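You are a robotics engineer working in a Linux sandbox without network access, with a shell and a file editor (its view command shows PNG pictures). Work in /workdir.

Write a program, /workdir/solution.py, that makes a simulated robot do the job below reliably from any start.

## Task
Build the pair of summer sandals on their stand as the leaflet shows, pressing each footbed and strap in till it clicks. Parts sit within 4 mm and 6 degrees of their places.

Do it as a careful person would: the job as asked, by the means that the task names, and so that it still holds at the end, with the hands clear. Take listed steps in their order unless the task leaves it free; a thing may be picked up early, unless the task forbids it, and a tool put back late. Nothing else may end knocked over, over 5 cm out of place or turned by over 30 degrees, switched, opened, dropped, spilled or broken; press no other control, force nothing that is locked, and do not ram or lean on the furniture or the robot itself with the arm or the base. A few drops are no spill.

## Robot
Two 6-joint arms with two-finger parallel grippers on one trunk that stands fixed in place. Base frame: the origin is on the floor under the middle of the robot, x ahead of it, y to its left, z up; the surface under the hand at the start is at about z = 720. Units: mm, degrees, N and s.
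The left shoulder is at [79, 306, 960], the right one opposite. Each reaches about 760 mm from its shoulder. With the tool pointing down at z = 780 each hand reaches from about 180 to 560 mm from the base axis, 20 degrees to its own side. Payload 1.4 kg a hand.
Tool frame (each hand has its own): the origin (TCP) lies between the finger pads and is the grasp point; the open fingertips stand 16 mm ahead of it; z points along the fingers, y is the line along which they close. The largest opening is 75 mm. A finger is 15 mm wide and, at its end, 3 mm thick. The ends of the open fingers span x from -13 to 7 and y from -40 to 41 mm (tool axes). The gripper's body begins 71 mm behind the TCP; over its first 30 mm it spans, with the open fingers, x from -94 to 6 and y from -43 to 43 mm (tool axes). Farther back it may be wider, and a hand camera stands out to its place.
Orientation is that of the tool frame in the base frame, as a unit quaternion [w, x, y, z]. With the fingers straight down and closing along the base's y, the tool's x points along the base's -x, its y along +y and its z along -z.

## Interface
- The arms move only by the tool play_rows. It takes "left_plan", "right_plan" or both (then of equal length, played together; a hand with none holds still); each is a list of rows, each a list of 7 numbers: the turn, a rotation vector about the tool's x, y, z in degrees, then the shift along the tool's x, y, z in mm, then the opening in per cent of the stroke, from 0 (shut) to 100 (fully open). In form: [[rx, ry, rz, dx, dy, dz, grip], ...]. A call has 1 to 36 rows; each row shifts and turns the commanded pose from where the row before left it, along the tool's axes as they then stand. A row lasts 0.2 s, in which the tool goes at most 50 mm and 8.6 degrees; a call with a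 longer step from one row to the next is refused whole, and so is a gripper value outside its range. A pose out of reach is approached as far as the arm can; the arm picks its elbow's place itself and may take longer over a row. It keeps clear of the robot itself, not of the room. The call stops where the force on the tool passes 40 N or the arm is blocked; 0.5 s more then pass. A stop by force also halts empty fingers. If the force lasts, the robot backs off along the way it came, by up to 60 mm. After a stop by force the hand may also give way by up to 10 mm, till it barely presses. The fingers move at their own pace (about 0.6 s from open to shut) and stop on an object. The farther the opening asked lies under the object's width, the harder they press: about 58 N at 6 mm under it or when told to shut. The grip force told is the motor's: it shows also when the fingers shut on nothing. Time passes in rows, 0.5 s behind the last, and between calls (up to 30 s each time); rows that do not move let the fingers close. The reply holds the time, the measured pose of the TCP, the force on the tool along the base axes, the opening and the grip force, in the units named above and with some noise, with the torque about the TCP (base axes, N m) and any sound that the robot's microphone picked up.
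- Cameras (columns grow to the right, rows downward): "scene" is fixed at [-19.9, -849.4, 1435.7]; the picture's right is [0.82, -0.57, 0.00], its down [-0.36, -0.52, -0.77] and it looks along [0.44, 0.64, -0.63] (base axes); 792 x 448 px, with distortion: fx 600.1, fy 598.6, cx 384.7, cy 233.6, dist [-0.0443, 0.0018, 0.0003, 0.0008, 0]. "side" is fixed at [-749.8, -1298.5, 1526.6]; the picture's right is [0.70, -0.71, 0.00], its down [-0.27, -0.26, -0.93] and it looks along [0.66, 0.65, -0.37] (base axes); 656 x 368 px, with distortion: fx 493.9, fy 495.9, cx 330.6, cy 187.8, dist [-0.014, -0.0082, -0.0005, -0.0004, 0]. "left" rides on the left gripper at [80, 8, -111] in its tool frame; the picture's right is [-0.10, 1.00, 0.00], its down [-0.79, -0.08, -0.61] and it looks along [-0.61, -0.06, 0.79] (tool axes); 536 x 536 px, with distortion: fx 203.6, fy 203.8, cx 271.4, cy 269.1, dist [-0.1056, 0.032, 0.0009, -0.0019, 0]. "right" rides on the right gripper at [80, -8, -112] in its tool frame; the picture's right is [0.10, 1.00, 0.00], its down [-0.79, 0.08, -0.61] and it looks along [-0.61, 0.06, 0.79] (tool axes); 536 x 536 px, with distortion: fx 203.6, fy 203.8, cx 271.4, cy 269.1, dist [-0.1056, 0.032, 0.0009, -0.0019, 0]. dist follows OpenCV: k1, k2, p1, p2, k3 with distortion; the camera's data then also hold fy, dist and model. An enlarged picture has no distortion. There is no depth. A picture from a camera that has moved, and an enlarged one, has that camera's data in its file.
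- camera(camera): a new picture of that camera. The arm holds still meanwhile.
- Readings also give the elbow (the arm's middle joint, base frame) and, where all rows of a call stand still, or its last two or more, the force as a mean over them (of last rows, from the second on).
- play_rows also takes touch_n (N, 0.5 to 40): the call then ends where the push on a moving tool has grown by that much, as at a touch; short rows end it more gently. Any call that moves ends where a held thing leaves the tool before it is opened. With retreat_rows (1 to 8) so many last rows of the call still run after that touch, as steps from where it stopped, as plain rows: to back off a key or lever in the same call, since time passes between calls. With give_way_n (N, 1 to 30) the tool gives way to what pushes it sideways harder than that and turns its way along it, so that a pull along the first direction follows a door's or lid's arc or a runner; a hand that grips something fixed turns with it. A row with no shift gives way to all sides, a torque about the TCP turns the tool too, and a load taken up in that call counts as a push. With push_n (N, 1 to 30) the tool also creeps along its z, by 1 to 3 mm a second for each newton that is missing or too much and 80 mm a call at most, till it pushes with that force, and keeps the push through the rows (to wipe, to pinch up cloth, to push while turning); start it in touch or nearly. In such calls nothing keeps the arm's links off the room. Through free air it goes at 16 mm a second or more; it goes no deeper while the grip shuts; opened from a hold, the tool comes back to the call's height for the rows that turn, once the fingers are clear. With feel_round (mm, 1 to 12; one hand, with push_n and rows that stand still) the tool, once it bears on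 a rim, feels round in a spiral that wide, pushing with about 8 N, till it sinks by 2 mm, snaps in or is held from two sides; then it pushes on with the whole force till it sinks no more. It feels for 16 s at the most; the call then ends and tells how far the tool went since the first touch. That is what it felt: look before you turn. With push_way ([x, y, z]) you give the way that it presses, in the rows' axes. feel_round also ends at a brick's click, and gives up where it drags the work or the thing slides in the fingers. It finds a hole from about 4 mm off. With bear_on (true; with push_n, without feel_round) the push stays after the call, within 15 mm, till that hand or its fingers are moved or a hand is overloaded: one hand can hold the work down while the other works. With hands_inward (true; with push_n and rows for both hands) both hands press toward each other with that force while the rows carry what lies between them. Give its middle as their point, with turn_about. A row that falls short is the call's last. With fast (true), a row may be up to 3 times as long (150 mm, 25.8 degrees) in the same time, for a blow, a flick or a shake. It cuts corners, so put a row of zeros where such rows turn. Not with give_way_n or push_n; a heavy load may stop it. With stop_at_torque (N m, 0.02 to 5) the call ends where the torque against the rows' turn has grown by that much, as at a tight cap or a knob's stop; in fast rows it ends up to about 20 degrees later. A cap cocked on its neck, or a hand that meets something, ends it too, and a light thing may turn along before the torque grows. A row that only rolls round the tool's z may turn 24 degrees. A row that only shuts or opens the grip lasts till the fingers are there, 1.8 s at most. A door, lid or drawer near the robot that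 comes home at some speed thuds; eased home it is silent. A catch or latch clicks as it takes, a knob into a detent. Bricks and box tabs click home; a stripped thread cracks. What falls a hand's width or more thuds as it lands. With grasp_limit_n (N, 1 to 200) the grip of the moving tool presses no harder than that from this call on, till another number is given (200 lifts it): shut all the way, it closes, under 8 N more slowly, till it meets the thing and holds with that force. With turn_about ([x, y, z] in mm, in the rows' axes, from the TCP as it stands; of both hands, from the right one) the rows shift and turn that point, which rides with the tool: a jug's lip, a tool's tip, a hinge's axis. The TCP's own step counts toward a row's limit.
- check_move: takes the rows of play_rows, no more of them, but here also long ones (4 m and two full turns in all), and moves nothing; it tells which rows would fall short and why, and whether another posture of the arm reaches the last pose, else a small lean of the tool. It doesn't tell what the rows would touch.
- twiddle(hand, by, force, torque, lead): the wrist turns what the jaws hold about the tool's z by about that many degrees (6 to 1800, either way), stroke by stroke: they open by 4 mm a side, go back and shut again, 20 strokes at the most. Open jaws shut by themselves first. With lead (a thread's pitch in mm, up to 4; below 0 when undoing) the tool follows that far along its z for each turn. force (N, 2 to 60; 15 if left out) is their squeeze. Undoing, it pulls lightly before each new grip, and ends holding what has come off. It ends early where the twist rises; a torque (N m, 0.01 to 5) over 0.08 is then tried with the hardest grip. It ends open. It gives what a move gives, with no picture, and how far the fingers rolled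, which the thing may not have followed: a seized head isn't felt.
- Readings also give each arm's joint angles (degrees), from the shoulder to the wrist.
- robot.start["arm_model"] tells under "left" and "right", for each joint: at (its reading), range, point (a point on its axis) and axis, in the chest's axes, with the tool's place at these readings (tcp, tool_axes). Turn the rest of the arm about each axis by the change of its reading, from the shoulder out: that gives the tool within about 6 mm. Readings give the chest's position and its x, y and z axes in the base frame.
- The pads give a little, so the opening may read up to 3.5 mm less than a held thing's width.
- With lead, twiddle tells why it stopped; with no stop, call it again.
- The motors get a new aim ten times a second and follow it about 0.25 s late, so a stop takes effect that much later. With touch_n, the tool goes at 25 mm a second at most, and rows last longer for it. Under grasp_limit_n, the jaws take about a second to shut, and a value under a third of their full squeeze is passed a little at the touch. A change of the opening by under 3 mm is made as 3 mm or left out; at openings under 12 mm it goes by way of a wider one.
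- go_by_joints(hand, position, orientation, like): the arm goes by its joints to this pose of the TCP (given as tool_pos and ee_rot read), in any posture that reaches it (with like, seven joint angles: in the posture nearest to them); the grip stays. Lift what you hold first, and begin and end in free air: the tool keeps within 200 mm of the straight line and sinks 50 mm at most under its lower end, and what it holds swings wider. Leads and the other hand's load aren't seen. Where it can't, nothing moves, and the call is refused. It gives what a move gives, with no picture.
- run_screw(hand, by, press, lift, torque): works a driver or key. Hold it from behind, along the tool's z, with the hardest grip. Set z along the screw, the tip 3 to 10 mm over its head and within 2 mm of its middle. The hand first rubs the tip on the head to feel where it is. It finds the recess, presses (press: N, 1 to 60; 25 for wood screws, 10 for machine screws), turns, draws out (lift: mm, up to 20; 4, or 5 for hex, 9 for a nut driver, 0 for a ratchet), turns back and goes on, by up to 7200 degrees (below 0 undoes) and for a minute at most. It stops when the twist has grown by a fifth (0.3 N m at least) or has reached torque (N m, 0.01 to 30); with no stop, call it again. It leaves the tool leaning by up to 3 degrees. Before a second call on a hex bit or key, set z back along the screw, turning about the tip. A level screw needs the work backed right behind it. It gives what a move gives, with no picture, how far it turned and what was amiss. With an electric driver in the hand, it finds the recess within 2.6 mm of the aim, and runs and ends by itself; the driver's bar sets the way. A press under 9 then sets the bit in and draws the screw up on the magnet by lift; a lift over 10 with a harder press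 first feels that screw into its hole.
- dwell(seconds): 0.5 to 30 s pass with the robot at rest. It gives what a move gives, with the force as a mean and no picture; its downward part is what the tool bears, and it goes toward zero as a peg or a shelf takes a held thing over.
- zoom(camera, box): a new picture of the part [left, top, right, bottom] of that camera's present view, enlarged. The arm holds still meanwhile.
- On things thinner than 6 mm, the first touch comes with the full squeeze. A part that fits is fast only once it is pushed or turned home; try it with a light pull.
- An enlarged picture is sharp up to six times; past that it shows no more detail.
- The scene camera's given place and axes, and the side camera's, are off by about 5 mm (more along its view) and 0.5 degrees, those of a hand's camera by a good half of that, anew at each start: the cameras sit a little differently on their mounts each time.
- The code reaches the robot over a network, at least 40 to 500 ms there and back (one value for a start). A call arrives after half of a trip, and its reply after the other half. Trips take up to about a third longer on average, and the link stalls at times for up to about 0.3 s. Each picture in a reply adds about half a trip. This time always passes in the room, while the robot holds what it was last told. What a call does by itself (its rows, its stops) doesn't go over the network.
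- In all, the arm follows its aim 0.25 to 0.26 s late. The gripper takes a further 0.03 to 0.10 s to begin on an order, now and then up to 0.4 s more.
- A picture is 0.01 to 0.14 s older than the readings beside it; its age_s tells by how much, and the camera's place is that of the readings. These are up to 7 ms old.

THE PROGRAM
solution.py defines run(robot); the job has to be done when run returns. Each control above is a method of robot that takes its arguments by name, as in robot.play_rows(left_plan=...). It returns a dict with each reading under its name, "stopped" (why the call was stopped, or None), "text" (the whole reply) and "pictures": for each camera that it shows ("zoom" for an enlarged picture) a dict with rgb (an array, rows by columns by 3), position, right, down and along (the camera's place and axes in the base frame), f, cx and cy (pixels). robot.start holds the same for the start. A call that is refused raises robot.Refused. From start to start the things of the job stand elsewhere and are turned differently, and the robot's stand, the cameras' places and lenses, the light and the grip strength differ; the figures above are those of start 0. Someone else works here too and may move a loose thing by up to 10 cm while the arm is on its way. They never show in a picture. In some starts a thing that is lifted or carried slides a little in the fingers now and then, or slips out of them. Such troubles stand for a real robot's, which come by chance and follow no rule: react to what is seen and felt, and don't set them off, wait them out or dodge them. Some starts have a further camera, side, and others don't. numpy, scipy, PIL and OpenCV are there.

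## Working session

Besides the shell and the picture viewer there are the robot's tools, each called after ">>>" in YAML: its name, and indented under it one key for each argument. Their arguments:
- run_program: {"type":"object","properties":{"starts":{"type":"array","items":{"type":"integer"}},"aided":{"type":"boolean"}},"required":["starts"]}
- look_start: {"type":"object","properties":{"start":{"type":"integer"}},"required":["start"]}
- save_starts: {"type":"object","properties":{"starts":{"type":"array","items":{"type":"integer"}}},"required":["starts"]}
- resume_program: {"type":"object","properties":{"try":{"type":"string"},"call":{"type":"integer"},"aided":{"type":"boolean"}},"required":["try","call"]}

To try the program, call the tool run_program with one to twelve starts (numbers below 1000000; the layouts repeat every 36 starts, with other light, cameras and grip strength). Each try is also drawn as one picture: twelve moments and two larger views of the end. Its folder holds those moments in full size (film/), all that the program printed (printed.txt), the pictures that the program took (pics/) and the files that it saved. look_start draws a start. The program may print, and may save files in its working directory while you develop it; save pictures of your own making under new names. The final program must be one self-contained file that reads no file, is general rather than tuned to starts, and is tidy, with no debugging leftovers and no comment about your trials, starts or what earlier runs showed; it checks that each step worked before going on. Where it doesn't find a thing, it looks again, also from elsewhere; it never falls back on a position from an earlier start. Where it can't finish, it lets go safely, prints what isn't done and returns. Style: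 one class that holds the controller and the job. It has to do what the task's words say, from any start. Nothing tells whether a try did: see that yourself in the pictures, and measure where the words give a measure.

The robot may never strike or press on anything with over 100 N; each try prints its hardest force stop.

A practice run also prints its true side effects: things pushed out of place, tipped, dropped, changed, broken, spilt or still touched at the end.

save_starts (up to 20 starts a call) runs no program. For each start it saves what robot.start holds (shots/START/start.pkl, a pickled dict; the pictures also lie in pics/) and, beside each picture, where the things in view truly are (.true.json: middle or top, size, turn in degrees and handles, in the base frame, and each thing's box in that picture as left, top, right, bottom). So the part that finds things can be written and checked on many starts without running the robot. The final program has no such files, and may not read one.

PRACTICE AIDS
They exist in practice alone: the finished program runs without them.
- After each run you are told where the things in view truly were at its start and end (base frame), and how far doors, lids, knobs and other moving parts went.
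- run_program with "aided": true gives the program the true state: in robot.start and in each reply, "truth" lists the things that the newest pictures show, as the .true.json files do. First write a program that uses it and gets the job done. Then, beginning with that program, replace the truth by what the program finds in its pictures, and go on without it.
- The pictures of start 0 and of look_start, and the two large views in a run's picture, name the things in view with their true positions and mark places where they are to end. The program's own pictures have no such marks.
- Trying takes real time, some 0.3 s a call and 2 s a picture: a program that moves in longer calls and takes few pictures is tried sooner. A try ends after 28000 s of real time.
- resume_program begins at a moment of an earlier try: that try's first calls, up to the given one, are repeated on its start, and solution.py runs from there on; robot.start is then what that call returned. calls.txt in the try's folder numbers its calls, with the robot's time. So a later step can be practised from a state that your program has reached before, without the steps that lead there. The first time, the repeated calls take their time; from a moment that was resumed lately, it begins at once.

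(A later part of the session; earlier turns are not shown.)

```bash
cd /workdir; cat src/d_control.py
```

```text
# ----------------------------------------------------------------------------- the controller and the job

STROKE = 75  # the widest opening
HOVER, CLEAR, SKIM = 50, 32, 30  # how far the hand stays off things before a grip, after it, and with a load
# What is unknown about an arm, and by how much: joint offsets, its base, the camera's mount, sag, and play.
OFFSETS, BASE, MOUNT, SAG, PLAY = slice(0, 6), slice(6, 12), slice(12, 18), slice(18, 22), slice(22, 28)
PLAY_SPREAD = np.array([0.08, 0.08, 0.08, 0.12, 0.12, 0.15])
ARM_SPREAD = np.r_[[1.8] * 6, 0.8, 1, 0.5, 3, 3, 3, 0.35, 0.35, 0.35, 3, 3, 5, 0.15, 0.15, 0.3, 0.4, PLAY_SPREAD]
LINK_MASSES = ((1.2, (0, 0, 130)), (0.9, (120, 0, 50)), (0.45, (20, 0, -55)), (0.4, (0, 0, -15)), (0.7, (-3, 0, -75)))
WORK_CENTRE = at(450, 0, 740)
PARKED = np.array([-40, 0, 95, 80, 90, 0.0])
# Ways round an obstacle: how much higher, what part nearer to the shoulder, how much farther ahead.
DETOURS = ((0, 0, 0), (40, 0, 0), (80, 0.1, 0), (80, 0, 40), (130, 0.15, 0), (130, 0.3, 0), (150, 0, 50),
           (200, 0.3, 0), (220, 0.5, 0), (260, 0.3, 60))
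JOINT_STIFFNESS = np.radians([80, 80, 80, 10, 10, 10])  # N m per degree
JUMP = np.array([5, 5, 5, 7, 7, 7])  # how far a thing may have been nudged, or have slid in the fingers
SLIDE = np.array([1.5, 3, 1.5, 2, 0.5, 2])  # how far a held part tends to give, in the tool's axes
BEARING = 4.5  # N: an upward force that friction alone doesn't explain
SHIFT = np.array([0, 0, 0.7, 1.5, 1.5, 0])  # how far a touch tends to push a platform
SEAT_PLAY = {"platform": (2.6, 4.5), "footbed": (3.5, 6), "strap": (5, 11.5)}  # beside and above a seat
ROOMY = 1.2  # the room that the fingers are to keep beside other things
MOVE_COST = 12


def body_room(hand, frames, opening):
    """How far the wrist, the camera and the gripper stay off the robot's beam and the arms' posts on it."""
    on_tool = [(85, 8 * SIDE[hand], -121, 22), (46, 6 * SIDE[hand], -124, 13), (-45, 0, -150, 37), (-55, 0, -93, 46)]
    on_tool += [(x, y, -86, 22) for x in (-78, -10) for y in (-27, 27)]
    groups, gaps = [(frames[3], [(0, 0, 0, 52)]), (frames[4], [(0, 0, 10, 34)]), (frames[6], on_tool)], []
    for side in (1, -1):
        finger = np.array([(-82, 12, -61, 22), (-40, 5, -54, 28), (-3, 14, -57, 19), (-2, 6, -31, 19), (-3, -4, 7, 19)])
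        groups.append((frames[6] @ at(y=side * opening / 2), finger * (1, side, 1, 1)))
    for T, balls in groups:
        balls = np.array(balls, float)
        x, y, z = np.moveaxis(apply(T, balls[:, :3]), -1, 0)
        for outside in ([x - 159, abs(y) - 426, abs(z - 825.5) - 28.5], [np.hypot(x - 60, abs(y) - 300) - 57, z - 1025]):
            gaps.append((norm(np.maximum(outside, 0), axis=0) - balls[:, 3]).min(-1))
    return np.min(gaps, 0)


def weight_torques(hand, frames):
    """The torques (N m) that the arm's own weight puts on its second to fifth joints."""
    frames = frames[1:6]
    axes = [T[..., :3, 1] for T in frames[:3]] + [SIDE[hand] * frames[3][..., :3, 0]]
    centres = [(T @ np.r_[centre, 1])[..., :3] for T, (_, centre) in zip(frames, LINK_MASSES)]
    return np.stack([sum((np.cross(centres[k] - frames[j][..., :3, 3], (0, 0, -0.00981 * LINK_MASSES[k][0])) * axis).sum(-1)
                         for k in range(j, 5)) for j, axis in enumerate(axes)], -1)


class SandalBuilder:
    """Keeps a running estimate of the arms' errors and of where all things are, and builds the sandals with it."""

    def __init__(self, robot):
        self.robot, self.rng, self.troubles = robot, np.random.default_rng(1), (RuntimeError, robot.Refused)
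        self.state, self.covariance = np.zeros(0), np.zeros((0, 0))
        self.arms = [self.new_arm(hand) for hand in SIDE]
        self.things, self.heaps, self.brushing, self.surveyed, self.clicks = [], [], False, None, 0
        self.board = self.new_thing("board", "board", board_shape())
        self.stand = self.new_thing("stand", "stand", stand_shape())
        self.steps = [[], []] + [[] for _ in STRAPS]
        for side, mirror in (("left", -1), ("right", 1)):
            platform = self.new_thing(f"{side} platform", "platform", platform_shape(mirror),
                                      sole_holds(mirror, 0, 7, (-42, -52)))
            footbed = self.new_thing(f"{side} footbed", "footbed", footbed_shape(mirror),
                                     sole_holds(mirror, FOOTBED_INSET, 4, (-28, -42)))
            seats = [(platform, self.stand, at(mirror * SANDAL_OFFSET, 0, STAND_TOP)), (footbed, platform, at(z=RECESS_FLOOR))]
            seats += [(self.new_thing(f"{colour} strap", "strap", strap_shape(strap), strap_holds(strap), strap), platform,
                       at(mirror * strap.x, strap.y, SOCKET_FLOOR + TANG)) for colour, strap in STRAPS.items()]
            for tasks, (part, parent, T) in zip(self.steps, seats):
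                tasks.append(Record(name=part.name, parent=parent, T=T, side=side, clicks=0, done=False))

    def new_arm(self, hand):
        lens = self.robot.start["pictures"][hand]
        arm = Record(hand=hand, lens=lens, slot=self.allot(ARM_SPREAD), q=None, grip=100.0, load=None, held=None, bumps=0)
        self.read(arm, self.robot.start)
        camera = at(*lens["position"])
        camera[:3, :3] = Rotation.from_matrix(np.c_[lens["right"], lens["down"], lens["along"]]).as_matrix()
        arm.mount, arm.command, arm.lead = inv(arm.reading) @ camera, arm.reading, np.eye(4)
        return arm

    def new_thing(self, name, kind, shape, holds=(), strap=None):
        self.things.append(Record(name=name, kind=kind, shape=shape, holds=holds, strap=strap, origin=None, holder=None,
                                  slot=self.allot(np.ones(6)), sure=False, near=WORK_CENTRE[:2, 3], sights=[],
                                  seat=None, presses=0, fused=False))
        thing = self.things[-1]
        thing.spare_holds = askew_pinches(strap) if strap else []
        thing.material = strap.material if strap else {"stand": WOOD, "platform": CORK, "footbed": TAN, "board": FELT}[kind]
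        thing.attitudes = [resting(shape, turned(x=tilt)) for tilt in ((90, 0) if strap else (0,))]
        thing.floors = (FELT_Z,) if kind == "stand" else (TABLE_Z + 2, FELT_Z, FELT_Z, FELT_Z + STAND_TOP)
        thing.wobble = np.array({"strap": (5, 5, 5, 3.5, 3.5, 1.5), "stand": (2, 2, 3, 4, 4, 8)}.get(kind, (1, 1, 3, 3.5, 3.5, 3)))
        return thing

    # ------------------------------------------------------------------------- the estimate

    def allot(self, spread):
        """Adds unknowns to the estimate and tells their place in it."""
        slot = slice(len(self.state), len(self.state) + len(spread))
        self.state, self.covariance = np.pad(self.state, (0, len(spread))), np.pad(self.covariance, (0, len(spread)))
        self.covariance[slot, slot] = np.diag(np.square(spread))
        return slot

    def assume(self, thing, T, spread, holder=None):
        """Starts a thing's estimate afresh at T, in the room, a hand or another thing, with a spread along its axes."""
        thing.origin, thing.holder = T, holder
        self.state[thing.slot] = self.covariance[thing.slot] = self.covariance[:, thing.slot] = 0
        self.doubt(thing, spread)

    def forget(self, thing):
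        thing.near = self.where(thing)[:2, 3]
        thing.origin, thing.holder, thing.sure = None, None, False

    def fuse(self, part, seat):
        """Makes a part that has clicked in one shape with its platform."""
        self.assume(part, seat.T, np.zeros(6), seat.parent)
        seat.parent.shape = join([seat.parent.shape, placed(part.shape, seat.T)])
        part.sure, part.fused, part.seat = True, True, seat

    def distrust(self, arm):
        """Marks the movable things round a hand for a new look."""
        for thing in self.things:
            if self.known(thing) and thing.holds and thing is not arm.load and not thing.fused:
                thing.sure &= clearance(placed(thing.shape, self.where(thing)), self.tool(arm)[:3, 3], 0, 150) >= 150

    def doubt(self, thing, spread):
        axes = np.kron(np.eye(2), thing.origin[:3, :3])
        self.covariance[thing.slot, thing.slot] += axes.T @ np.diag(np.square(spread)) @ axes

    def tool(self, arm, state=None):
        """Where the tool truly is."""
        errors = (self.state if state is None else state)[..., arm.slot]
        q = arm.q + errors[..., OFFSETS] + errors[..., PLAY]
        q[..., 1:5] += errors[..., SAG] * weight_torques(arm.hand, links(arm.hand, arm.q))
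        return WORK_CENTRE @ step(errors[..., BASE]) @ inv(WORK_CENTRE) @ links(arm.hand, q)[-1]

    def camera(self, arm, state=None):
        errors = (self.state if state is None else state)[..., arm.slot]
        return self.tool(arm, state) @ arm.mount @ step(errors[..., MOUNT])

    def where(self, thing, state=None):
        T = thing.origin @ step((self.state if state is None else state)[..., thing.slot])
        if thing.holder is None:
            return T
        return (self.tool if hasattr(thing.holder, "hand") else self.where)(thing.holder, state) @ T

    def known(self, thing):
        return thing.origin is not None and (not hasattr(thing.holder, "shape") or self.known(thing.holder))

    def assembly(self, thing):
        """A thing's shape with all that rides on it."""
        riders = [other for other in self.things if other.holder is thing and not other.fused]
        return join([thing.shape] + [placed(self.assembly(rider), rider.origin @ step(self.state[rider.slot]))
                                     for rider in riders])

    def bunch(self, thing):
        """A list of a thing, if there is one, and all that rides on it."""
        if thing is None:
            return []
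        return [thing] + [member for rider in self.things if rider.holder is thing for member in self.bunch(rider)]

    def solve(self, arm, T, opening=None):
        """The joint readings at which the tool truly is at T, and the room left to the arm's limits."""
        errors = self.state[arm.slot]
        q, room = joints(arm.hand, WORK_CENTRE @ inv(step(errors[BASE])) @ inv(WORK_CENTRE) @ T)
        q -= errors[OFFSETS] + errors[PLAY]
        frames = links(arm.hand, q)
        q[..., 1:5] -= errors[SAG] * weight_torques(arm.hand, frames)
        body = body_room(arm.hand, frames, arm.opening if opening is None else opening)
        return q, np.min([room, (q - JOINT_LOW).min(-1), (JOINT_HIGH - q).min(-1), body / 1.5], 0)

    def linearise(self, predict, state):
        """A predicted pose, and how it changes with each unknown."""
        poses = predict(state + 1e-3 * np.eye(len(state) + 1, len(state), -1))
        return poses[0], numbers(inv(poses[0]) @ poses[1:]).T / 1e-3

    def spread_of(self, predict):
        slopes = self.linearise(predict, self.state)[1]
        return slopes @ self.covariance @ slopes.T

    def absorb(self, predict, result):
        """Takes a fitted pose into the estimate: an iterated Kalman step."""
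        state = self.state
        for _ in range(3):
            Z, slopes = self.linearise(predict, state)
            spread = slopes @ self.covariance @ slopes.T
            spread += np.diag(np.r_[[0.08] * 3, [0.15] * 3] ** 2 + 0.002 * np.diag(spread))
            gain = self.covariance @ slopes.T @ inv(np.eye(6) + result.information @ spread)
            miss = numbers(inv(Z) @ result.Z) + slopes @ (state - self.state)
            state = self.state + gain @ (result.information @ miss + result.pull)
        covariance = self.covariance - gain @ result.information @ slopes @ self.covariance
        self.state, self.covariance = state, (covariance + covariance.T) / 2

    def limbs(self, arm):
        """The shape of an arm as it stands."""
        centres, radii = limb_balls(arm.hand, joints(arm.hand, self.tool(arm))[0], arm.mount[:3, 3])
        return join([placed(gripper_shape(arm.opening), self.tool(arm))]
                    + [block(x, y, [(z - r, r, r), (z + r, r, r)], GREY) for (x, y, z), r in zip(centres, 0.85 * radii)])

    def scene(self, without=(), arms=(), keep_out=False, cloth=True):
        """The table, the known things and these arms as one shape; with keep_out, also where no hand may go."""
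        shapes = [block(450, 0, [(TABLE_Z - 40, 420, 1000), (TABLE_Z, 420, 1000)], TABLE)]
        shapes += [heap.snug if self.brushing else heap.wide for heap in self.heaps if cloth]
        shapes += [placed(thing.shape, self.where(thing)) for thing in self.things
                   if self.known(thing) and not thing.fused and not any(thing is other for other in without)]
        shapes += [self.limbs(arm) for arm in arms]
        if keep_out and self.board.origin is None:
            shapes.append(block(750, 0, [(TABLE_Z, 220, 500), (TABLE_Z + 280, 140, 500)], OTHER))
        elif keep_out:
            leaflet = loft([[(x, y + lean, z) for x, y in ((-300, 185), (300, 185), (300, 400), (-300, 400))]
                            for z, lean in ((-9, 0), (270, 140))], OTHER)
            shapes.append(placed(leaflet, self.where(self.board)))
        return join(shapes)

    def other(self, arm):
        return self.arms[arm is self.arms[0]]

    # ------------------------------------------------------------------------- moving

    def heard(self, reply):
        self.clicks += "snap" in str(reply.get("heard"))
        return reply

    def read(self, arm, reply):
        w, x, y, z = reply[f"{arm.hand}_ee_rot"]
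        arm.reading = pose(Rotation.from_quat([x, y, z, w]).as_rotvec(degrees=True), reply[f"{arm.hand}_tool_pos"])
        arm.opening, before, arm.q = reply[f"{arm.hand}_opening"], arm.q, joints(arm.hand, arm.reading)[0]
        arm.force = np.array(reply[f"{arm.hand}_ft_force"])
        if before is not None:
            kept = np.exp(-norm(arm.q - before) / 40)
            play = np.arange(len(self.state))[arm.slot][PLAY]
            self.state[play] *= kept
            self.covariance[play] *= kept
            self.covariance[:, play] *= kept
            self.covariance[play, play] += (1 - kept ** 2) * PLAY_SPREAD ** 2

    def play(self, arm, poses, **options):
        """Leads the command through these poses, in the frame of the readings. Tells why it stopped, if it did."""
        path = [arm.command]
        for T in poses:
            angle, distance = apart(path[-1], T)
            count = int(max(angle / 8, distance / 45)) + 1
            path += list(between(path[-1], T, np.arange(1, count + 1) / count))
        path = np.array(path)
        rows = np.c_[numbers(inv(path[:-1]) @ path[1:]), np.full(len(path) - 1, arm.grip)]
        for first in range(0, len(rows), 36):
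            reply = self.robot.play_rows(**{f"{arm.hand}_plan": rows[first:first + 36].tolist()}, **options)
            self.read(arm, self.heard(reply))
            arm.command, short = path[min(first + 36, len(rows))], "out of reach" in reply["text"]
            if reply["stopped"]:
                line = np.concatenate([between(A, B, np.linspace(0, 1, 60)) for A, B in zip(path, path[1:])])
                angles, distances = apart(line, arm.reading @ arm.lead)
                arm.command = line[np.argmin(distances + angles)]
            if arm.load is not None and arm.opening < 0.5 * arm.held.width:
                part, arm.load = arm.load, None
                self.forget(part)
                self.distrust(arm)
                raise RuntimeError(f"the {part.name} slipped out of the fingers")
            if short and apart(arm.command, arm.reading @ arm.lead)[1] > 7:
                arm.command = arm.reading @ arm.lead
                raise RuntimeError(f"the {arm.hand} arm fell short")
            if reply["stopped"]:
                return reply["stopped"]
        return None

    def aim(self, arm, T):
        """The reading at which the tool truly is at T."""
        q, room = self.solve(arm, T)
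        if np.min(room) < 0:
            raise RuntimeError(f"a pose is out of the {arm.hand} arm's reach")
        return links(arm.hand, q)[-1]

    def slide(self, arm, T, pace=8, **options):
        """Goes straight to T, by pace mm a row."""
        start, end = arm.command @ inv(arm.lead), self.aim(arm, T)
        angle, distance = apart(start, end)
        count = int(max(distance, 3 * angle) / pace) + 1
        return self.play(arm, between(start, end, np.arange(1, count + 1) / count) @ arm.lead, **options)

    def withdraw(self, arm, shift, pace=8):
        """Moves the tool by shift, and toward its shoulder as far as its reach requires."""
        T = at(*shift) @ self.tool(arm)
        inward = unit(np.r_[(60, 300 * SIDE[arm.hand]) - T[:2, 3], 0])
        goals = at(*np.outer(inward, np.linspace(0, 1.5, 16) * norm(shift))) @ T
        room = self.solve(arm, goals)[1]
        goal = goals[np.argmax(np.minimum(room, 3))]
        self.slide(arm, goal, pace)
        self.settle(arm, goal, 5)

    def settle(self, arm, T, tolerance=1.1, tries=4):
        """Works off what the joints' friction leaves between the tool and T, unless it bears on something."""
        for attempt in range(tries + 1):
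            miss = numbers(inv(arm.reading) @ self.aim(arm, T))
            if arm.force[2] > BEARING:
                return
            if norm(miss) < tolerance or attempt == tries:
                break
            if norm(miss) > 25 or self.play(arm, [arm.command @ step(0.7 * miss)]):
                raise RuntimeError(f"the {arm.hand} arm is held up")
        arm.lead = inv(arm.reading) @ arm.command

    def relax(self, arm):
        """Stops leaning on whatever the hand touches."""
        if apart(arm.command, arm.reading @ arm.lead)[1] > 2:
            self.play(arm, [arm.reading @ arm.lead])

    def set_opening(self, arm, opening):
        arm.grip = float(np.clip(100 * opening / STROKE, 0, 100))
        self.play(arm, [arm.command])

    def room_for(self, arm, T, opening, scene, load=None, enough=12.0):
        """How far the arm, and a load given in the tool's frame, stay off a scene at a tool pose."""
        points, radii = gripper_balls(round(opening))
        if load is not None:
            points, radii = np.concatenate([points, load]), np.r_[radii, np.zeros(len(load))]
        limbs, sizes = limb_balls(arm.hand, joints(arm.hand, T)[0], arm.mount[:3, 3])
        return min(clearance(scene, limbs, sizes, enough), clearance(scene, apply(T, points), radii, enough))

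    def route(self, arm, T):
        """Joint readings that lead to T round whatever is in the way; None if there is no free way."""
        start, load = self.tool(arm), None
        if arm.load is not None:
            load = apply(inv(start) @ self.where(arm.load), self.assembly(arm.load).points[::3])
        scene = self.scene(self.bunch(arm.load), [self.other(arm)], keep_out=True)

        def room(tool, enough=16):
            return self.room_for(arm, tool, arm.opening, scene, load, enough)
        ends, end_rooms = joints(arm.hand, np.array([start, T]))[0], np.array([room(start), room(T)])
        shoulder = np.array([60, 300 * SIDE[arm.hand]])
        for rise, inward, ahead in DETOURS[min(2 * arm.bumps, 4):]:
            raised = np.array([start, T])
            raised[:, :2, 3] += inward * (shoulder - raised[:, :2, 3]) + (ahead, 0)
            raised[:, 2, 3] = np.maximum(raised[:, 2, 3], raised[:, 2, 3].min() + rise)
            corners = np.array([ends[0], *np.clip(joints(arm.hand, raised)[0], JOINT_LOW + 6, JOINT_HIGH - 6), ends[1]])
            lengths = np.r_[0, np.cumsum(norm(np.diff(corners, axis=0) * (1.5, 1.5, 1, 0.8, 0.8, 0.6), axis=1) + 1e-6)]
            gone = lengths[-1] * (1 - np.cos(np.linspace(0, np.pi, int(lengths[-1] / 3.5) + 4))) / 2
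            route = np.stack([np.interp(gone, lengths, column) for column in corners.T], 1)
            errors = np.linspace(arm.q - ends[0], self.solve(arm, T)[0] - ends[1], len(route))
            needs = np.minimum((end_rooms - 2.5 + 0.5 * np.c_[gone, lengths[-1] - gone]).min(1), 14)
            body, tools = body_room(arm.hand, links(arm.hand, route + errors), arm.opening), links(arm.hand, route)[-1]
            if body.min() > min(body[0] - 1, body[-1] - 1, 8) and all(room(tool) >= need for tool, need in zip(tools, needs)):
                if load is not None and not arm.bumps:
                    route = joints(arm.hand, self.lowered(arm, tools, room))[0]
                return (route + errors)[1:]
        return None

    def lowered(self, arm, tools, room):
        """A way brought as low as is safe, so that a load that slips out doesn't fall far."""
        sinks = np.zeros(len(tools))
        for k in range(1, len(tools) - 1):
            lower = at(z=-10.0 * np.arange(1, 25)) @ tools[k]
            for T, reach in zip(lower, self.solve(arm, lower)[1]):
                if reach < 7 or room(T, SKIM) < SKIM:
                    break
                sinks[k] += 10
        rows_apart = np.abs(np.subtract.outer(np.arange(len(tools)), np.arange(len(tools))))
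        return at(z=-(sinks + 10 * np.maximum(rows_apart - 1, 0)).min(1)) @ tools

    def travel(self, arm, T, opening=None):
        """Goes by the joints to T. The fingers narrow to an opening before, or widen to it afterwards."""
        if opening is not None and opening < arm.opening - 3:
            self.set_opening(arm, opening)
        readings = self.route(arm, T)
        if readings is None:
            raise RuntimeError(f"no free way for the {arm.hand} arm")
        arm.command, arm.lead = arm.reading, np.eye(4)
        stopped = self.play(arm, links(arm.hand, readings)[-1])
        if stopped or apart(self.tool(arm), T)[1] > 25:
            arm.bumps += 1
            self.distrust(arm)
            raise RuntimeError(f"the {arm.hand} arm was held up on its way")
        arm.bumps = 0
        if opening is not None and opening > arm.opening + 3:
            self.set_opening(arm, opening)

    def park(self, arm):
        """Takes an empty hand out of the way; if the other one bars its way, that goes first."""
        if arm.load is None and np.abs(arm.q - PARKED).max() > 10:
            home, other = links(arm.hand, PARKED)[-1], self.other(arm)
            if other.load is None and self.route(arm, home) is None:
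                self.travel(other, links(other.hand, PARKED)[-1], STROKE)
            self.travel(arm, home, STROKE)
```

```bash
cd /workdir; cat src/e_seeing.py
```

```text
    # ------------------------------------------------------------------------- seeing

    def enlarged(self, arm, box):
        return self.heard(self.robot.zoom(camera=arm.hand, box=[int(v) for v in box]))["pictures"]["zoom"]

    def zoom(self, arm, points, margin):
        """An enlarged picture of points, given in the camera's frame; None if they are out of its view."""
        lens, size = arm.lens, np.array(arm.lens["rgb"].shape[1::-1])
        points = points[points[:, 2] > 0.45 * norm(points, axis=1)]
        if len(points) < 2:
            return None
        uv = cv2.projectPoints(points, np.zeros(3), np.zeros(3), lens_matrix(lens), np.array(lens["dist"], float))[0][:, 0]
        border = margin * lens["f"] / np.median(points[:, 2])
        low, high = np.maximum(uv.min(0) - border, 0.08 * size), np.minimum(uv.max(0) + border, size * (0.92, 0.7))
        if (high - low).min() < 8:
            return None
        return picture(self.enlarged(arm, (*low, *high)))

    def look(self, arm, thing):
        """Finds a thing's pose in a picture from where the arm stands. Takes in a good fit and tells its quality, else 0."""
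        def predict(state):
            return inv(self.camera(arm, state)) @ self.where(thing, state)
        guess, spread = predict(self.state), 2.5 * self.spread_of(predict) + np.diag([0.3] * 3 + [0.5] * 3) ** 2
        pic = self.zoom(arm, apply(guess, thing.shape.points), 10 + 1.5 * np.sqrt(np.diag(spread)[3:].max()))
        if pic is None:
            return 0
        around = join([self.scene([thing], [self.other(arm)]), placed(gripper_shape(arm.opening), self.tool(arm))])
        around = placed(around, inv(self.camera(arm)))
        result = fit(pic, thing.shape, guess, spread, around, self.rng)
        if result.count and result.quality < 0.7 and thing is not self.board:
            moved = fit(pic, thing.shape, guess, spread + np.diag(JUMP ** 2), around, self.rng)
            if moved.quality > max(result.quality + 0.15, 0.52) and moved.count > max(0.8 * result.count, 25):
                self.doubt(thing, JUMP)
                result = moved
        if result.quality < GOOD_FIT[thing.kind]:
            return 0
        self.absorb(predict, result)
        return result.quality * min(1, result.count / 40) ** 0.3

    def look_at_fingers(self, arm):
        """Finds how the camera sits on the hand."""
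        def predict(state):
            return inv(arm.mount @ step(state[..., arm.slot][..., MOUNT]))
        shape, guess = gripper_shape(arm.opening, 1.5), predict(self.state)
        pic = self.zoom(arm, apply(guess, shape.points), 10)
        result = fit(pic, shape, guess, 1.5 * self.spread_of(predict) + 0.01 * np.eye(6), NOTHING, self.rng)
        if result.quality >= GOOD_FIT["fingers"]:
            self.absorb(predict, result)
        return result.quality >= GOOD_FIT["fingers"]

    def viewpoints(self, arm, target, distances, steepness=0.35, ahead=10, haste=0.7, count=2500):
        """Free tool poses in reach whose camera has the target in view; with haste the near ones tend to come first."""
        azimuth, height = self.rng.uniform(0, 2 * np.pi, count), self.rng.uniform(steepness, 1, count)
        sight = -np.c_[np.sqrt(1 - height ** 2)[:, None] * np.c_[np.cos(azimuth), np.sin(azimuth)], height]
        aside = unit(np.cross(sight, self.rng.normal(size=(count, 3))))
        tools = np.tile(np.eye(4), (count, 1, 1))
        tools[:, :3, :3] = np.stack([np.cross(aside, sight), aside, sight], -1)
        tools = tools @ turned(self.rng.uniform(-15, 15, count), ahead + self.rng.uniform(-5, 5, count))
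        tools[:, :3, 3] = target - sight * self.rng.uniform(*distances, (count, 1)) - tools[:, :3, :3] @ arm.mount[:3, 3]
        q, room = self.solve(arm, tools, STROKE)
        efforts = norm((q - arm.q) * (1, 1, 1, 0.7, 0.7, 0.5), axis=1)
        usable = np.nonzero((room > 10) & (np.abs(q[:, 4] - 90) < 55) & (tools[:, 0, 3] > 200))[0]
        scene, other = self.scene(keep_out=True), self.limbs(self.other(arm))
        if not all(self.known(thing) for thing in self.things):
            scene = join([scene, block(450, 0, [(TABLE_Z, 300, 700), (TABLE_Z + 105, 300, 700)], OTHER)])
        for k in usable[np.argsort((efforts ** haste * self.rng.uniform(0.3, 1, count))[usable])][:150]:
            if all(self.room_for(arm, tools[k], STROKE, shape, enough=gap) >= gap for shape, gap in ((scene, 35), (other, 65))):
                yield tools[k], haste * efforts[k]

    def inspect(self, arm, thing, distances=(200, 320), choices=10, haste=1):
        """Goes to where a look at the thing promises to tell most, and looks."""
        def predict(state):
            return self.where(thing, state)
        T, spread = predict(self.state), self.spread_of(predict)
        around = self.scene([thing], [self.other(arm)])
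        rated = []
        for tool, effort in self.viewpoints(arm, apply(T, thing.shape.points).mean(0), distances, haste=haste):
            camera = tool @ arm.mount
            Z, hiding = inv(camera) @ T, join([around, placed(gripper_shape(STROKE), tool)])
            edges = visible_edges(WIDE, thing.shape, Z, placed(hiding, inv(camera)))
            normals = crossways(apply(Z, edges.points), edges.tangents @ Z[:3, :3].T)
            moves = (pixels(WIDE, apply(Z @ step(1e-3 * np.eye(7, 6, -1)), edges.points)) * normals).sum(-1)
            slopes = (moves[1:] - moves[0]) / 1e-3
            left = np.trace(inv(inv(spread + np.eye(6)) + (slopes * edges.weights) @ slopes.T / 10))
            sight = unit(camera[:3, 3] - T[:3, 3])
            stale = sum(max(0, sight @ other - 0.8) * 10 for other in thing.sights[-4:])
            rated.append((np.log(left) + effort / 150 + stale, tool, sight))
            if len(rated) == choices:
                break
        for _, tool, sight in sorted(rated, key=lambda entry: entry[0]):
            if self.route(arm, tool) is not None:
                thing.sights.append(sight)
                self.travel(arm, tool, STROKE)
                if thing is not self.stand and apart(T, self.where(self.stand))[1] < 200:
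                    self.look(arm, self.stand)
                return self.look(arm, thing)
        return 0

    def free_arm(self, y):
        """The empty hand that is nearer to a place; the other one makes way."""
        arm = max((arm for arm in self.arms if arm.load is None), key=lambda arm: SIDE[arm.hand] * y)
        self.park(self.other(arm))
        return arm

    def can_lie_so(self, thing):
        """Whether a thing, as it is taken to lie, neither floats nor is buried in others."""
        shape, firm = placed(thing.shape, self.where(thing)), self.scene(self.bunch(thing), cloth=False)
        floats = clearance(self.scene(self.bunch(thing)), shape.points) > 8
        inside = [clearance(firm, centre, enough=1) < 0 for centre in shape.centres]
        return not floats and clearance(firm, shape.points) > -8 and np.mean(inside) < 0.5

    def confirm(self, thing):
        """Checks and refines a thing's pose by looks from two sides that agree."""
        arm, looks, first = self.free_arm(self.where(thing)[1, 3]), [], 0
        while len(looks) < 5 and looks.count(0) < 2 and not thing.sure:
            before, is_part = self.where(thing), thing is not self.stand
            looks.append(self.inspect(arm, thing, (240, 350)))
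            if is_part and sum(apart(before, self.where(thing))) > 15:
                first = len(looks) - 1
            best = sorted([0, *looks[first:]])[-2:]
            thing.sure = all(best) and np.mean(best) > PROVEN_FIT[thing.kind] and (not is_part or self.can_lie_so(thing))
        if not thing.sure:
            self.forget(thing)
        elif self.known(self.board):
            self.look(arm, self.board)

    # ------------------------------------------------------------------------- searching

    def overview(self, arm, spot):
        """Goes over a spot and takes a view of the table from straight above, one pixel to the millimetre."""
        for tool, _ in self.viewpoints(arm, np.r_[spot, FELT_Z], (380, 450), 0.87, 15):
            if tool[2, 3] > FELT_Z + 190 and abs(tool[1, 1]) > 0.85 and self.route(arm, tool) is not None:
                break
        else:
            return None
        self.travel(arm, tool, STROKE)
        camera = self.camera(arm)
        above = at(*camera[:3, 3]) @ turned(z=-90) @ turned(x=180)
        mosaic = {"rgb": np.zeros(MAP_SIZE + (3,), np.uint8), "f": camera[2, 3] - FELT_Z,
                  "cx": MAP_CORNER[1] - camera[1, 3], "cy": MAP_CORNER[0] - camera[0, 3]}
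        for left in (0.08, 0.36, 0.64):
            for top in (0.04, 0.32):
                tile = self.enlarged(arm, np.array([left, top, left + 0.29, top + 0.29]) * len(arm.lens["rgb"]))
                warp = lens_matrix(mosaic) @ (inv(above) @ camera)[:3, :3] @ inv(lens_matrix(tile))
                cv2.warpPerspective(cv2.GaussianBlur(tile["rgb"], (0, 0), 0.8), warp, MAP_SIZE[::-1], mosaic["rgb"],
                                    borderMode=cv2.BORDER_TRANSPARENT)
        view = Record(**vars(picture(mosaic)), camera=above, arm=arm)
        view.seen &= ~covered(view, placed(gripper_shape(arm.opening), self.tool(arm)).corners[1:], 21)
        view.cloth = patches(view, RED, 19, 41)
        return view

    def overviews(self, near, spread):
        """Views from above, each of the place where a thing that hasn't been seen yet most likely is."""
        odds = bump(near, spread) * (np.abs(MAP_PLACES - (440, 0)) < (250, 660)).all(2)
        for _ in range(20):
            spot = MAP_PLACES[np.unravel_index(cv2.blur(odds, (351, 251)).argmax(), MAP_SIZE)]
            odds *= 1 - 0.6 * bump(spot, 130)
            view = self.overview(self.free_arm(spot[1]), np.clip(spot, (300, -520), (530, 520)))
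            if view is not None:
                odds[view.seen] *= 0.15
                yield view

    def recognise(self, view, thing, overdue):
        """Looks for a lost thing in a view from above; once overdue, also tilted and on top of others.

        An empty platform looks much like one with a footbed in it, so a footbed is taken to lie there last of all.
        """
        region, attitudes, floors, anyhow = ~view.cloth, thing.attitudes, thing.floors, overdue >= 0
        if self.known(self.board):
            x, y = np.moveaxis((MAP_PLACES - self.where(self.board)[:2, 3]) @ self.where(self.board)[:2, :2], 2, 0)
            region &= (y > -205) & (y < np.where(np.abs(x) < 300, 190, 320))
        twins = [other for other in self.things if self.known(other) and (
            other.material == thing.material or overdue < 8 and (thing.kind, other.kind) == ("footbed", "platform"))]
        for twin in twins if thing.strap or not anyhow else ():
            region &= ~covered(view, placed(twin.shape, self.where(twin)).corners, 15)
        if anyhow and thing is not self.stand:
            turns = Rotation.random(10, self.rng).as_rotvec(degrees=True) if thing.strap else self.rng.normal(0, 8, (3, 3))
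            attitudes, floors = attitudes + [resting(thing.shape, T) for T in pose(turns)], floors + (FELT_Z + 38, FELT_Z + 46)
        whole = Record(**{**vars(thing), "shape": self.assembly(thing)})
        around, least, best = placed(self.scene(), inv(view.camera)), SURE_FIT[thing.kind], None
        for T in proposals(view, whole, attitudes, floors, region, self.rng):
            axes = np.kron(np.eye(2), T[:3, :3])
            spread = axes.T @ np.diag(thing.wobble * (1.2, 1.2, 0.7, 0.8, 0.8, 2)) ** 2 @ axes
            result = fit(view, whole.shape, inv(view.camera) @ T, spread, around, self.rng)
            T, shown = view.camera @ result.Z, lookup(view.seen, pixels(view, apply(result.Z, thing.shape.points))).mean()
            quality = result.quality * min(1, result.count / 60) ** 0.3
            mistaken = any(norm((T - P)[:2, 3]) < 25 and (thing.strap or T[:3, 1] @ P[:3, 1] > 0.9)
                           for P in map(self.where, twins))
            if quality > least and shown > 0.75 and not mistaken:
                least, best = quality, T
        if best is not None and thing is self.stand:
            sight = best[:3, 3] - view.camera[:3, 3]
            place = view.camera[:3, 3] + sight * (FELT_Z - view.camera[2, 3]) / sight[2]
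            self.assume(thing, at(*place) @ turned(z=np.degrees(np.arctan2(*best[1::-1, 0]))), (0.1, 0.1, 5, 25, 25, 0.2))
            self.look(view.arm, thing)
        elif best is not None:
            self.assume(thing, best, np.r_[thing.wobble[:3] * (1, 1, 0.7), [9 if anyhow else 6] * 3])
        return best is not None

    def find(self, things, views, patience):
        """Goes through views from above till these things are found; after so many views, in odd poses too."""
        for count, view in enumerate(views):
            seen = [thing for thing in things
                    if not thing.sure and (self.known(thing) or self.recognise(view, thing, count - patience))]
            view.slopes.clear()
            for thing in seen:
                self.confirm(thing)
            if all(thing.sure for thing in things):
                return
        raise LookupError("can't find the " + ", ".join(thing.name for thing in things if not thing.sure))

    def locate(self, thing):
        """Makes sure of a thing that is in doubt: near its last place first, then farther round it."""
        if self.known(thing):
            self.doubt(thing, 0.5 * JUMP * ((0, 0, 1, 1, 1, 0) if thing is self.stand or thing.seat else 1))
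            self.confirm(thing)
        if not thing.sure:
            self.find([thing], chain(self.overviews(thing.near, 90), self.overviews(thing.near, 250)), 1)

    def survey(self):
        """Finds the stand, learns the arms' errors on it, then finds the board, any cloth and the parts."""
        for arm in self.arms:
            if not any(self.look_at_fingers(arm) for _ in range(4)):
                raise RuntimeError(f"the {arm.hand} camera doesn't see its fingers")
        self.locate(self.stand)
        for arm in self.arms:
            self.park(self.other(arm))
            looks = (self.inspect(arm, self.stand, (300, 420), 4, 0.2) for _ in range(10))
            if len(list(islice(filter(None, looks), 4))) < 4:
                raise RuntimeError(f"the {arm.hand} camera doesn't see the stand")
        search = chain.from_iterable(self.overviews(self.where(self.stand)[:2, 3], (190, 600)) for _ in range(2))
        views = list(islice(search, 5))
        votes = sum(view.seen * (patches(view, FELT, 5, 15) - 0.25) for view in views)
        self.assume(self.board, felt_pose(votes), (0.1, 0.1, 1.5, 7, 7, 0.3))
        self.board.sure = True
        cloth = sum(view.seen * (view.cloth - 0.5) for view in views) > 0
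        count, labels, sizes, _ = cv2.connectedComponentsWithStats(cloth.astype(np.uint8))
        heaps = [MAP_PLACES[labels == k] for k in range(1, count) if sizes[k, 4] > 5000]
        self.heaps = [Record(wide=heap_shape(places, 1), snug=heap_shape(places, 0.85)) for places in heaps]
        self.surveyed = np.any([view.seen for view in views], 0) & ~cloth
        kinds = ("platform",), ("footbed", "strap")
        for wanted, all_views in zip(kinds, tee(chain(views, search))):
            self.find([thing for thing in self.things if thing.kind in wanted], all_views, 8)
        return True
```

```bash
cd /workdir; cat src/f_plan.py
```

```text
    # ------------------------------------------------------------------------- planning

    def ways_in(self, part, seat):
        """Poses in which a part may be let go in its seat, each with the rise to come down from."""
        T = self.where(seat.parent) @ seat.T
        if part.kind == "platform":
            return [Record(T=T, rise=14, height=0, cost=0, seat=seat)]
        if part.kind == "footbed":
            return [Record(T=T @ at(z=3.5), rise=6, height=2, cost=0, seat=seat)]
        return [Record(T=T @ at(z=height - TANG) @ turned(x=tilt) @ turned(z=yaw) @ at(z=TANG),
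                       rise=SOCKET_TOP - SOCKET_FLOOR + 4 - height, height=height, cost=height / 4 + abs(tilt) / 3, seat=seat)
                for height, lean in ((2, 0), (6, 0), (9, 0), (9, 4), (10, 8)) for tilt in {lean, -lean} for yaw in (0, 180)]

    def height_maps(self, scene, firm):
        """From above: the greatest height near each place, and the least height of firm materials there."""
        heights, floors = np.zeros((2, *MAP_SIZE), np.float32)
        tops = scene.corners[..., 2].max(1)
        for k in np.argsort(tops):
            outline = cv2.convexHull((MAP_CORNER - scene.corners[k, :, :2])[:, ::-1].astype(np.int32))
            cv2.fillConvexPoly(heights, outline, tops[k])
            cv2.fillConvexPoly(floors, outline, tops[k] * (scene.materials[k] in firm))
        heights[~self.surveyed] = np.inf
        return cv2.dilate(heights, disc(17)), cv2.erode(floors, disc(5))

    def rest_places(self, part, scene, tilt=0):
        """Poses in which a part would lie flat and free, or topple from a tilt. A sole needs a floor under its middle."""
        attitude = part.attitudes[0]
        if part.strap:
            top = self.tool(part.holder) @ at(z=-100) if self.holder_of(part) else at(z=100) @ self.where(part)
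            attitude = resting(part.shape, turned(x=90 + tilt) @ turned(z=180 * ((inv(self.where(part)) @ top)[1, 3] < 0)))
        highest, lowest = self.height_maps(scene, (FELT, TABLE, WOOD, PRINT, part.material))
        rng = np.random.default_rng(0)
        x, y, yaws = rng.uniform((-600, -150, 0), (600, 150, 360), (80000, 3)).T
        poses = self.where(self.board) @ at(x, y) @ turned(z=yaws) @ attitude
        outline = part.shape.points[rng.permutation(len(part.shape.points))[:80]]
        floors = lookup(lowest, (MAP_CORNER - poses[:, :2, 3])[:, ::-1])
        free = np.nonzero((floors > 0) & (np.abs(poses[:, 1, 3]) < 600))[0]

        def under(heights, point):
            return lookup(heights, (MAP_CORNER - poses[free, :2] @ np.r_[point, 1])[:, ::-1]) - floors[free]
        for point in np.concatenate([outline * (narrowed, 1, 1) for narrowed in (1, 0.6, 0.2)]):
            free = free[under(highest, point) < 4.5]
        for point in outline * (1 if part.strap else (0.75, 0.28, 1)):
            free = free[under(lowest, point) > -4.5]
        cells = np.round(np.c_[x / 30, y / 30, yaws / 10][free])
        free = np.sort(free[np.unique(cells, axis=0, return_index=True)[1]])[:500]
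        overhangs = np.mean([under(lowest, point) < -4.5 for point in outline], 0)
        lifts = floors[free] + np.max([under(highest, point) for point in outline], 0) - self.where(self.board)[2, 3]
        return [Record(T=at(z=lift) @ T, rise=10, cost=abs(lift) / 6 + 12 * overhang, seat=None)
                for T, lift, overhang in zip(poses[free], lifts, overhangs)]

    def reach_costs(self, arm, part, places, holds, least=3):
        """For each place of a part and each hold, how awkward it is for the arm there and a little above."""
        tools = places[:, None] @ np.array([held.T for held in holds])
        body = np.array([(x, y, -71, 1) for x in (-94, 6) for y in (-43, 43)])
        floors = apply(places, part.shape.centres)[..., 2].min(1) - 25
        usable = ((tools[:, :, 2] @ body.T).min(2) > floors[:, None]) & (joints(arm.hand, tools)[1] > -3)
        room = np.zeros(usable.shape)
        openings = np.broadcast_to([held.opening for held in holds], usable.shape)[usable]
        room[usable] = np.minimum(*(self.solve(arm, at(z=rise) @ tools[usable], openings)[1] for rise in (0, 35)))
        return np.where(room > least, 25 / np.maximum(room, 1), np.inf)

    def is_free(self, arm, tools, opening, scene, margin):
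        return (self.solve(arm, tools, opening)[1].min() > 2 + margin
                and all(self.room_for(arm, T, opening, scene, enough=3) > margin for T in tools))

    def can_open(self, arm, tool):
        return self.is_free(arm, tool[None], STROKE, self.scene(), 2.5)

    def can_take(self, arm, part, T, held, scene, margin):
        """Whether the open hand gets to a part at T with this hold."""
        tools = T @ at(*np.outer(held.away, (0, 12, 25, HOVER))) @ held.T
        return (self.is_free(arm, tools, held.opening, scene, margin)
                and self.is_free(arm, tools[:3], held.opening, placed(self.assembly(part), T), margin - 0.2))

    def can_leave(self, arm, T, held, scene, margin, wider=0):
        """Whether the hand can bring a part down to T, open, draw back and rise."""
        away = way_out(T, held)
        shifts = np.array([(0, 0, 35), (0, 0, 15), (0, 0, 0), 15 * away, CLEAR * away, CLEAR * away + (0, 0, 30)])
        return self.is_free(arm, at(*shifts.T) @ T @ held.T, held.opening + wider, scene, margin)

    def holder_of(self, part):
        return next((arm for arm in self.arms if arm.load is part), None)

    def hold_in(self, arm):
        """The arm's hold on its load as it has turned out."""
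        return Record(**{**vars(arm.held), "T": inv(self.where(arm.load)) @ self.tool(arm)})

    def plan(self, part, seat):
        """The first move of the cheapest way to bring a part into a seat."""
        scene, goals = self.scene(self.bunch(part), keep_out=True), self.ways_in(part, seat)
        move = self.cheapest_way(part, part.holds, [], goals, scene)
        if move is None or move.cost > 2 * MOVE_COST + 6:
            move = self.cheapest_way(part, part.holds, self.rest_places(part, scene), goals, scene)
        return move

    def plan_rest(self, part):
        """A move that brings a part to any free place, with any hold that gets at it, in need a tight one."""
        scene, T, holds = self.scene(self.bunch(part), keep_out=True), self.where(part), part.holds + part.spare_holds
        costs = np.min([self.reach_costs(arm, part, T[None], holds)[0] for arm in self.arms], 0) + [held.cost for held in holds]
        holds = [holds[k] for k in np.argsort(costs) if np.isfinite(costs[k])]
        for margin in (ROOMY, -0.5):
            free = (held for held in holds if any(self.can_take(arm, part, T, held, scene, margin) for arm in self.arms))
            free = part.holds if self.holder_of(part) else list(islice(free, 60))
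            for tilt in (0, 30, -30, 50, -50)[:5 if part.strap else 1] if free else ():
                move = self.cheapest_way(part, free, [], self.rest_places(part, scene, tilt), scene, margin)
                if move:
                    return move
        return None

    def cheapest_way(self, part, holds, rests, goals, scene, margin=ROOMY):
        """Searches ways of up to three moves by reach alone, and strikes out what collides till a way holds."""
        places = [Record(T=self.where(part), cost=np.inf)] + rests + goals
        poses, is_goal = np.array([place.T for place in places]), np.arange(len(places)) > len(rests)
        grips = [(arm, held) for arm in self.arms for held in holds]
        reach = [self.reach_costs(arm, part, poses, holds) for arm in self.arms]
        holder = self.holder_of(part)
        if holder:
            grips.append((holder, self.hold_in(holder)))
            reach.append(self.reach_costs(holder, part, poses, [grips[-1][1]], 1))
        takes = np.hstack(reach) + [held.cost for _, held in grips]
        puts = np.hstack(reach) + [[place.cost] for place in places]
        if holder:
            takes[0], takes[:, -1], takes[0, -1] = np.inf, np.inf, 0

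        @lru_cache(None)
        def works(taking, place, grip):
            arm, held = grips[grip]
            if holder and grip == len(grips) - 1:
                return taking or self.can_leave(arm, poses[place], held, scene, -1)
            if taking:
                return self.can_take(arm, part, poses[place], held, scene, margin)
            return self.can_leave(arm, poses[place], held, scene, margin - 0.2)

        while True:
            to_go, layers = np.where(is_goal, 0, np.inf), []
            for _ in range(3 if rests else 1):
                after = puts + to_go[:, None]
                total = takes + after.min(0) + MOVE_COST
                to_go = np.where(is_goal, 0, total.min(1))
                layers.append((total.argmin(1), after.argmin(0)))
            if np.isinf(to_go[0]):
                return None
            place, checks = 0, []
            for grip_at, place_for in reversed(layers):
                if not is_goal[place]:
                    checks += [(True, place, grip_at[place]), (False, place_for[grip_at[place]], grip_at[place])]
                    place = place_for[grip_at[place]]
            failed = [check for check in checks if not works(*check)]
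            for taking, place, grip in failed:
                (takes if taking else puts)[place, grip] = np.inf
            if not failed:
                arm, held = grips[checks[0][2]]
                return Record(cost=to_go[0], arm=arm, held=held, goal=places[checks[1][1]])

    def choose(self, seats):
        """Shares the loose parts out among the open seats of a step, and gives the pair to begin with."""
        parts = [part for part in self.things if part.seat is None and any(part.name == seat.name for seat in seats)]
        if len(seats) == 1:
            return parts[0], seats[0]
        costs, blocked = np.full((len(parts), len(seats)), np.inf), 1000
        for (i, part), (j, seat) in product(enumerate(parts), enumerate(seats)):
            if part.name == seat.name:
                move = self.plan(part, seat) if self.known(part) and self.known(seat.parent) else None
                costs[i, j] = move.cost if move else blocked
        pairs = min((list(enumerate(order)) for order in permutations(range(len(seats)))),
                    key=lambda pairs: sum(costs[pair] for pair in pairs))
        # The awkward part goes first, while there is most room, unless it can't be had yet.
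        i, j = max(pairs, key=lambda pair: (costs[pair] < blocked, costs[pair]))
        return parts[i], seats[j]
```

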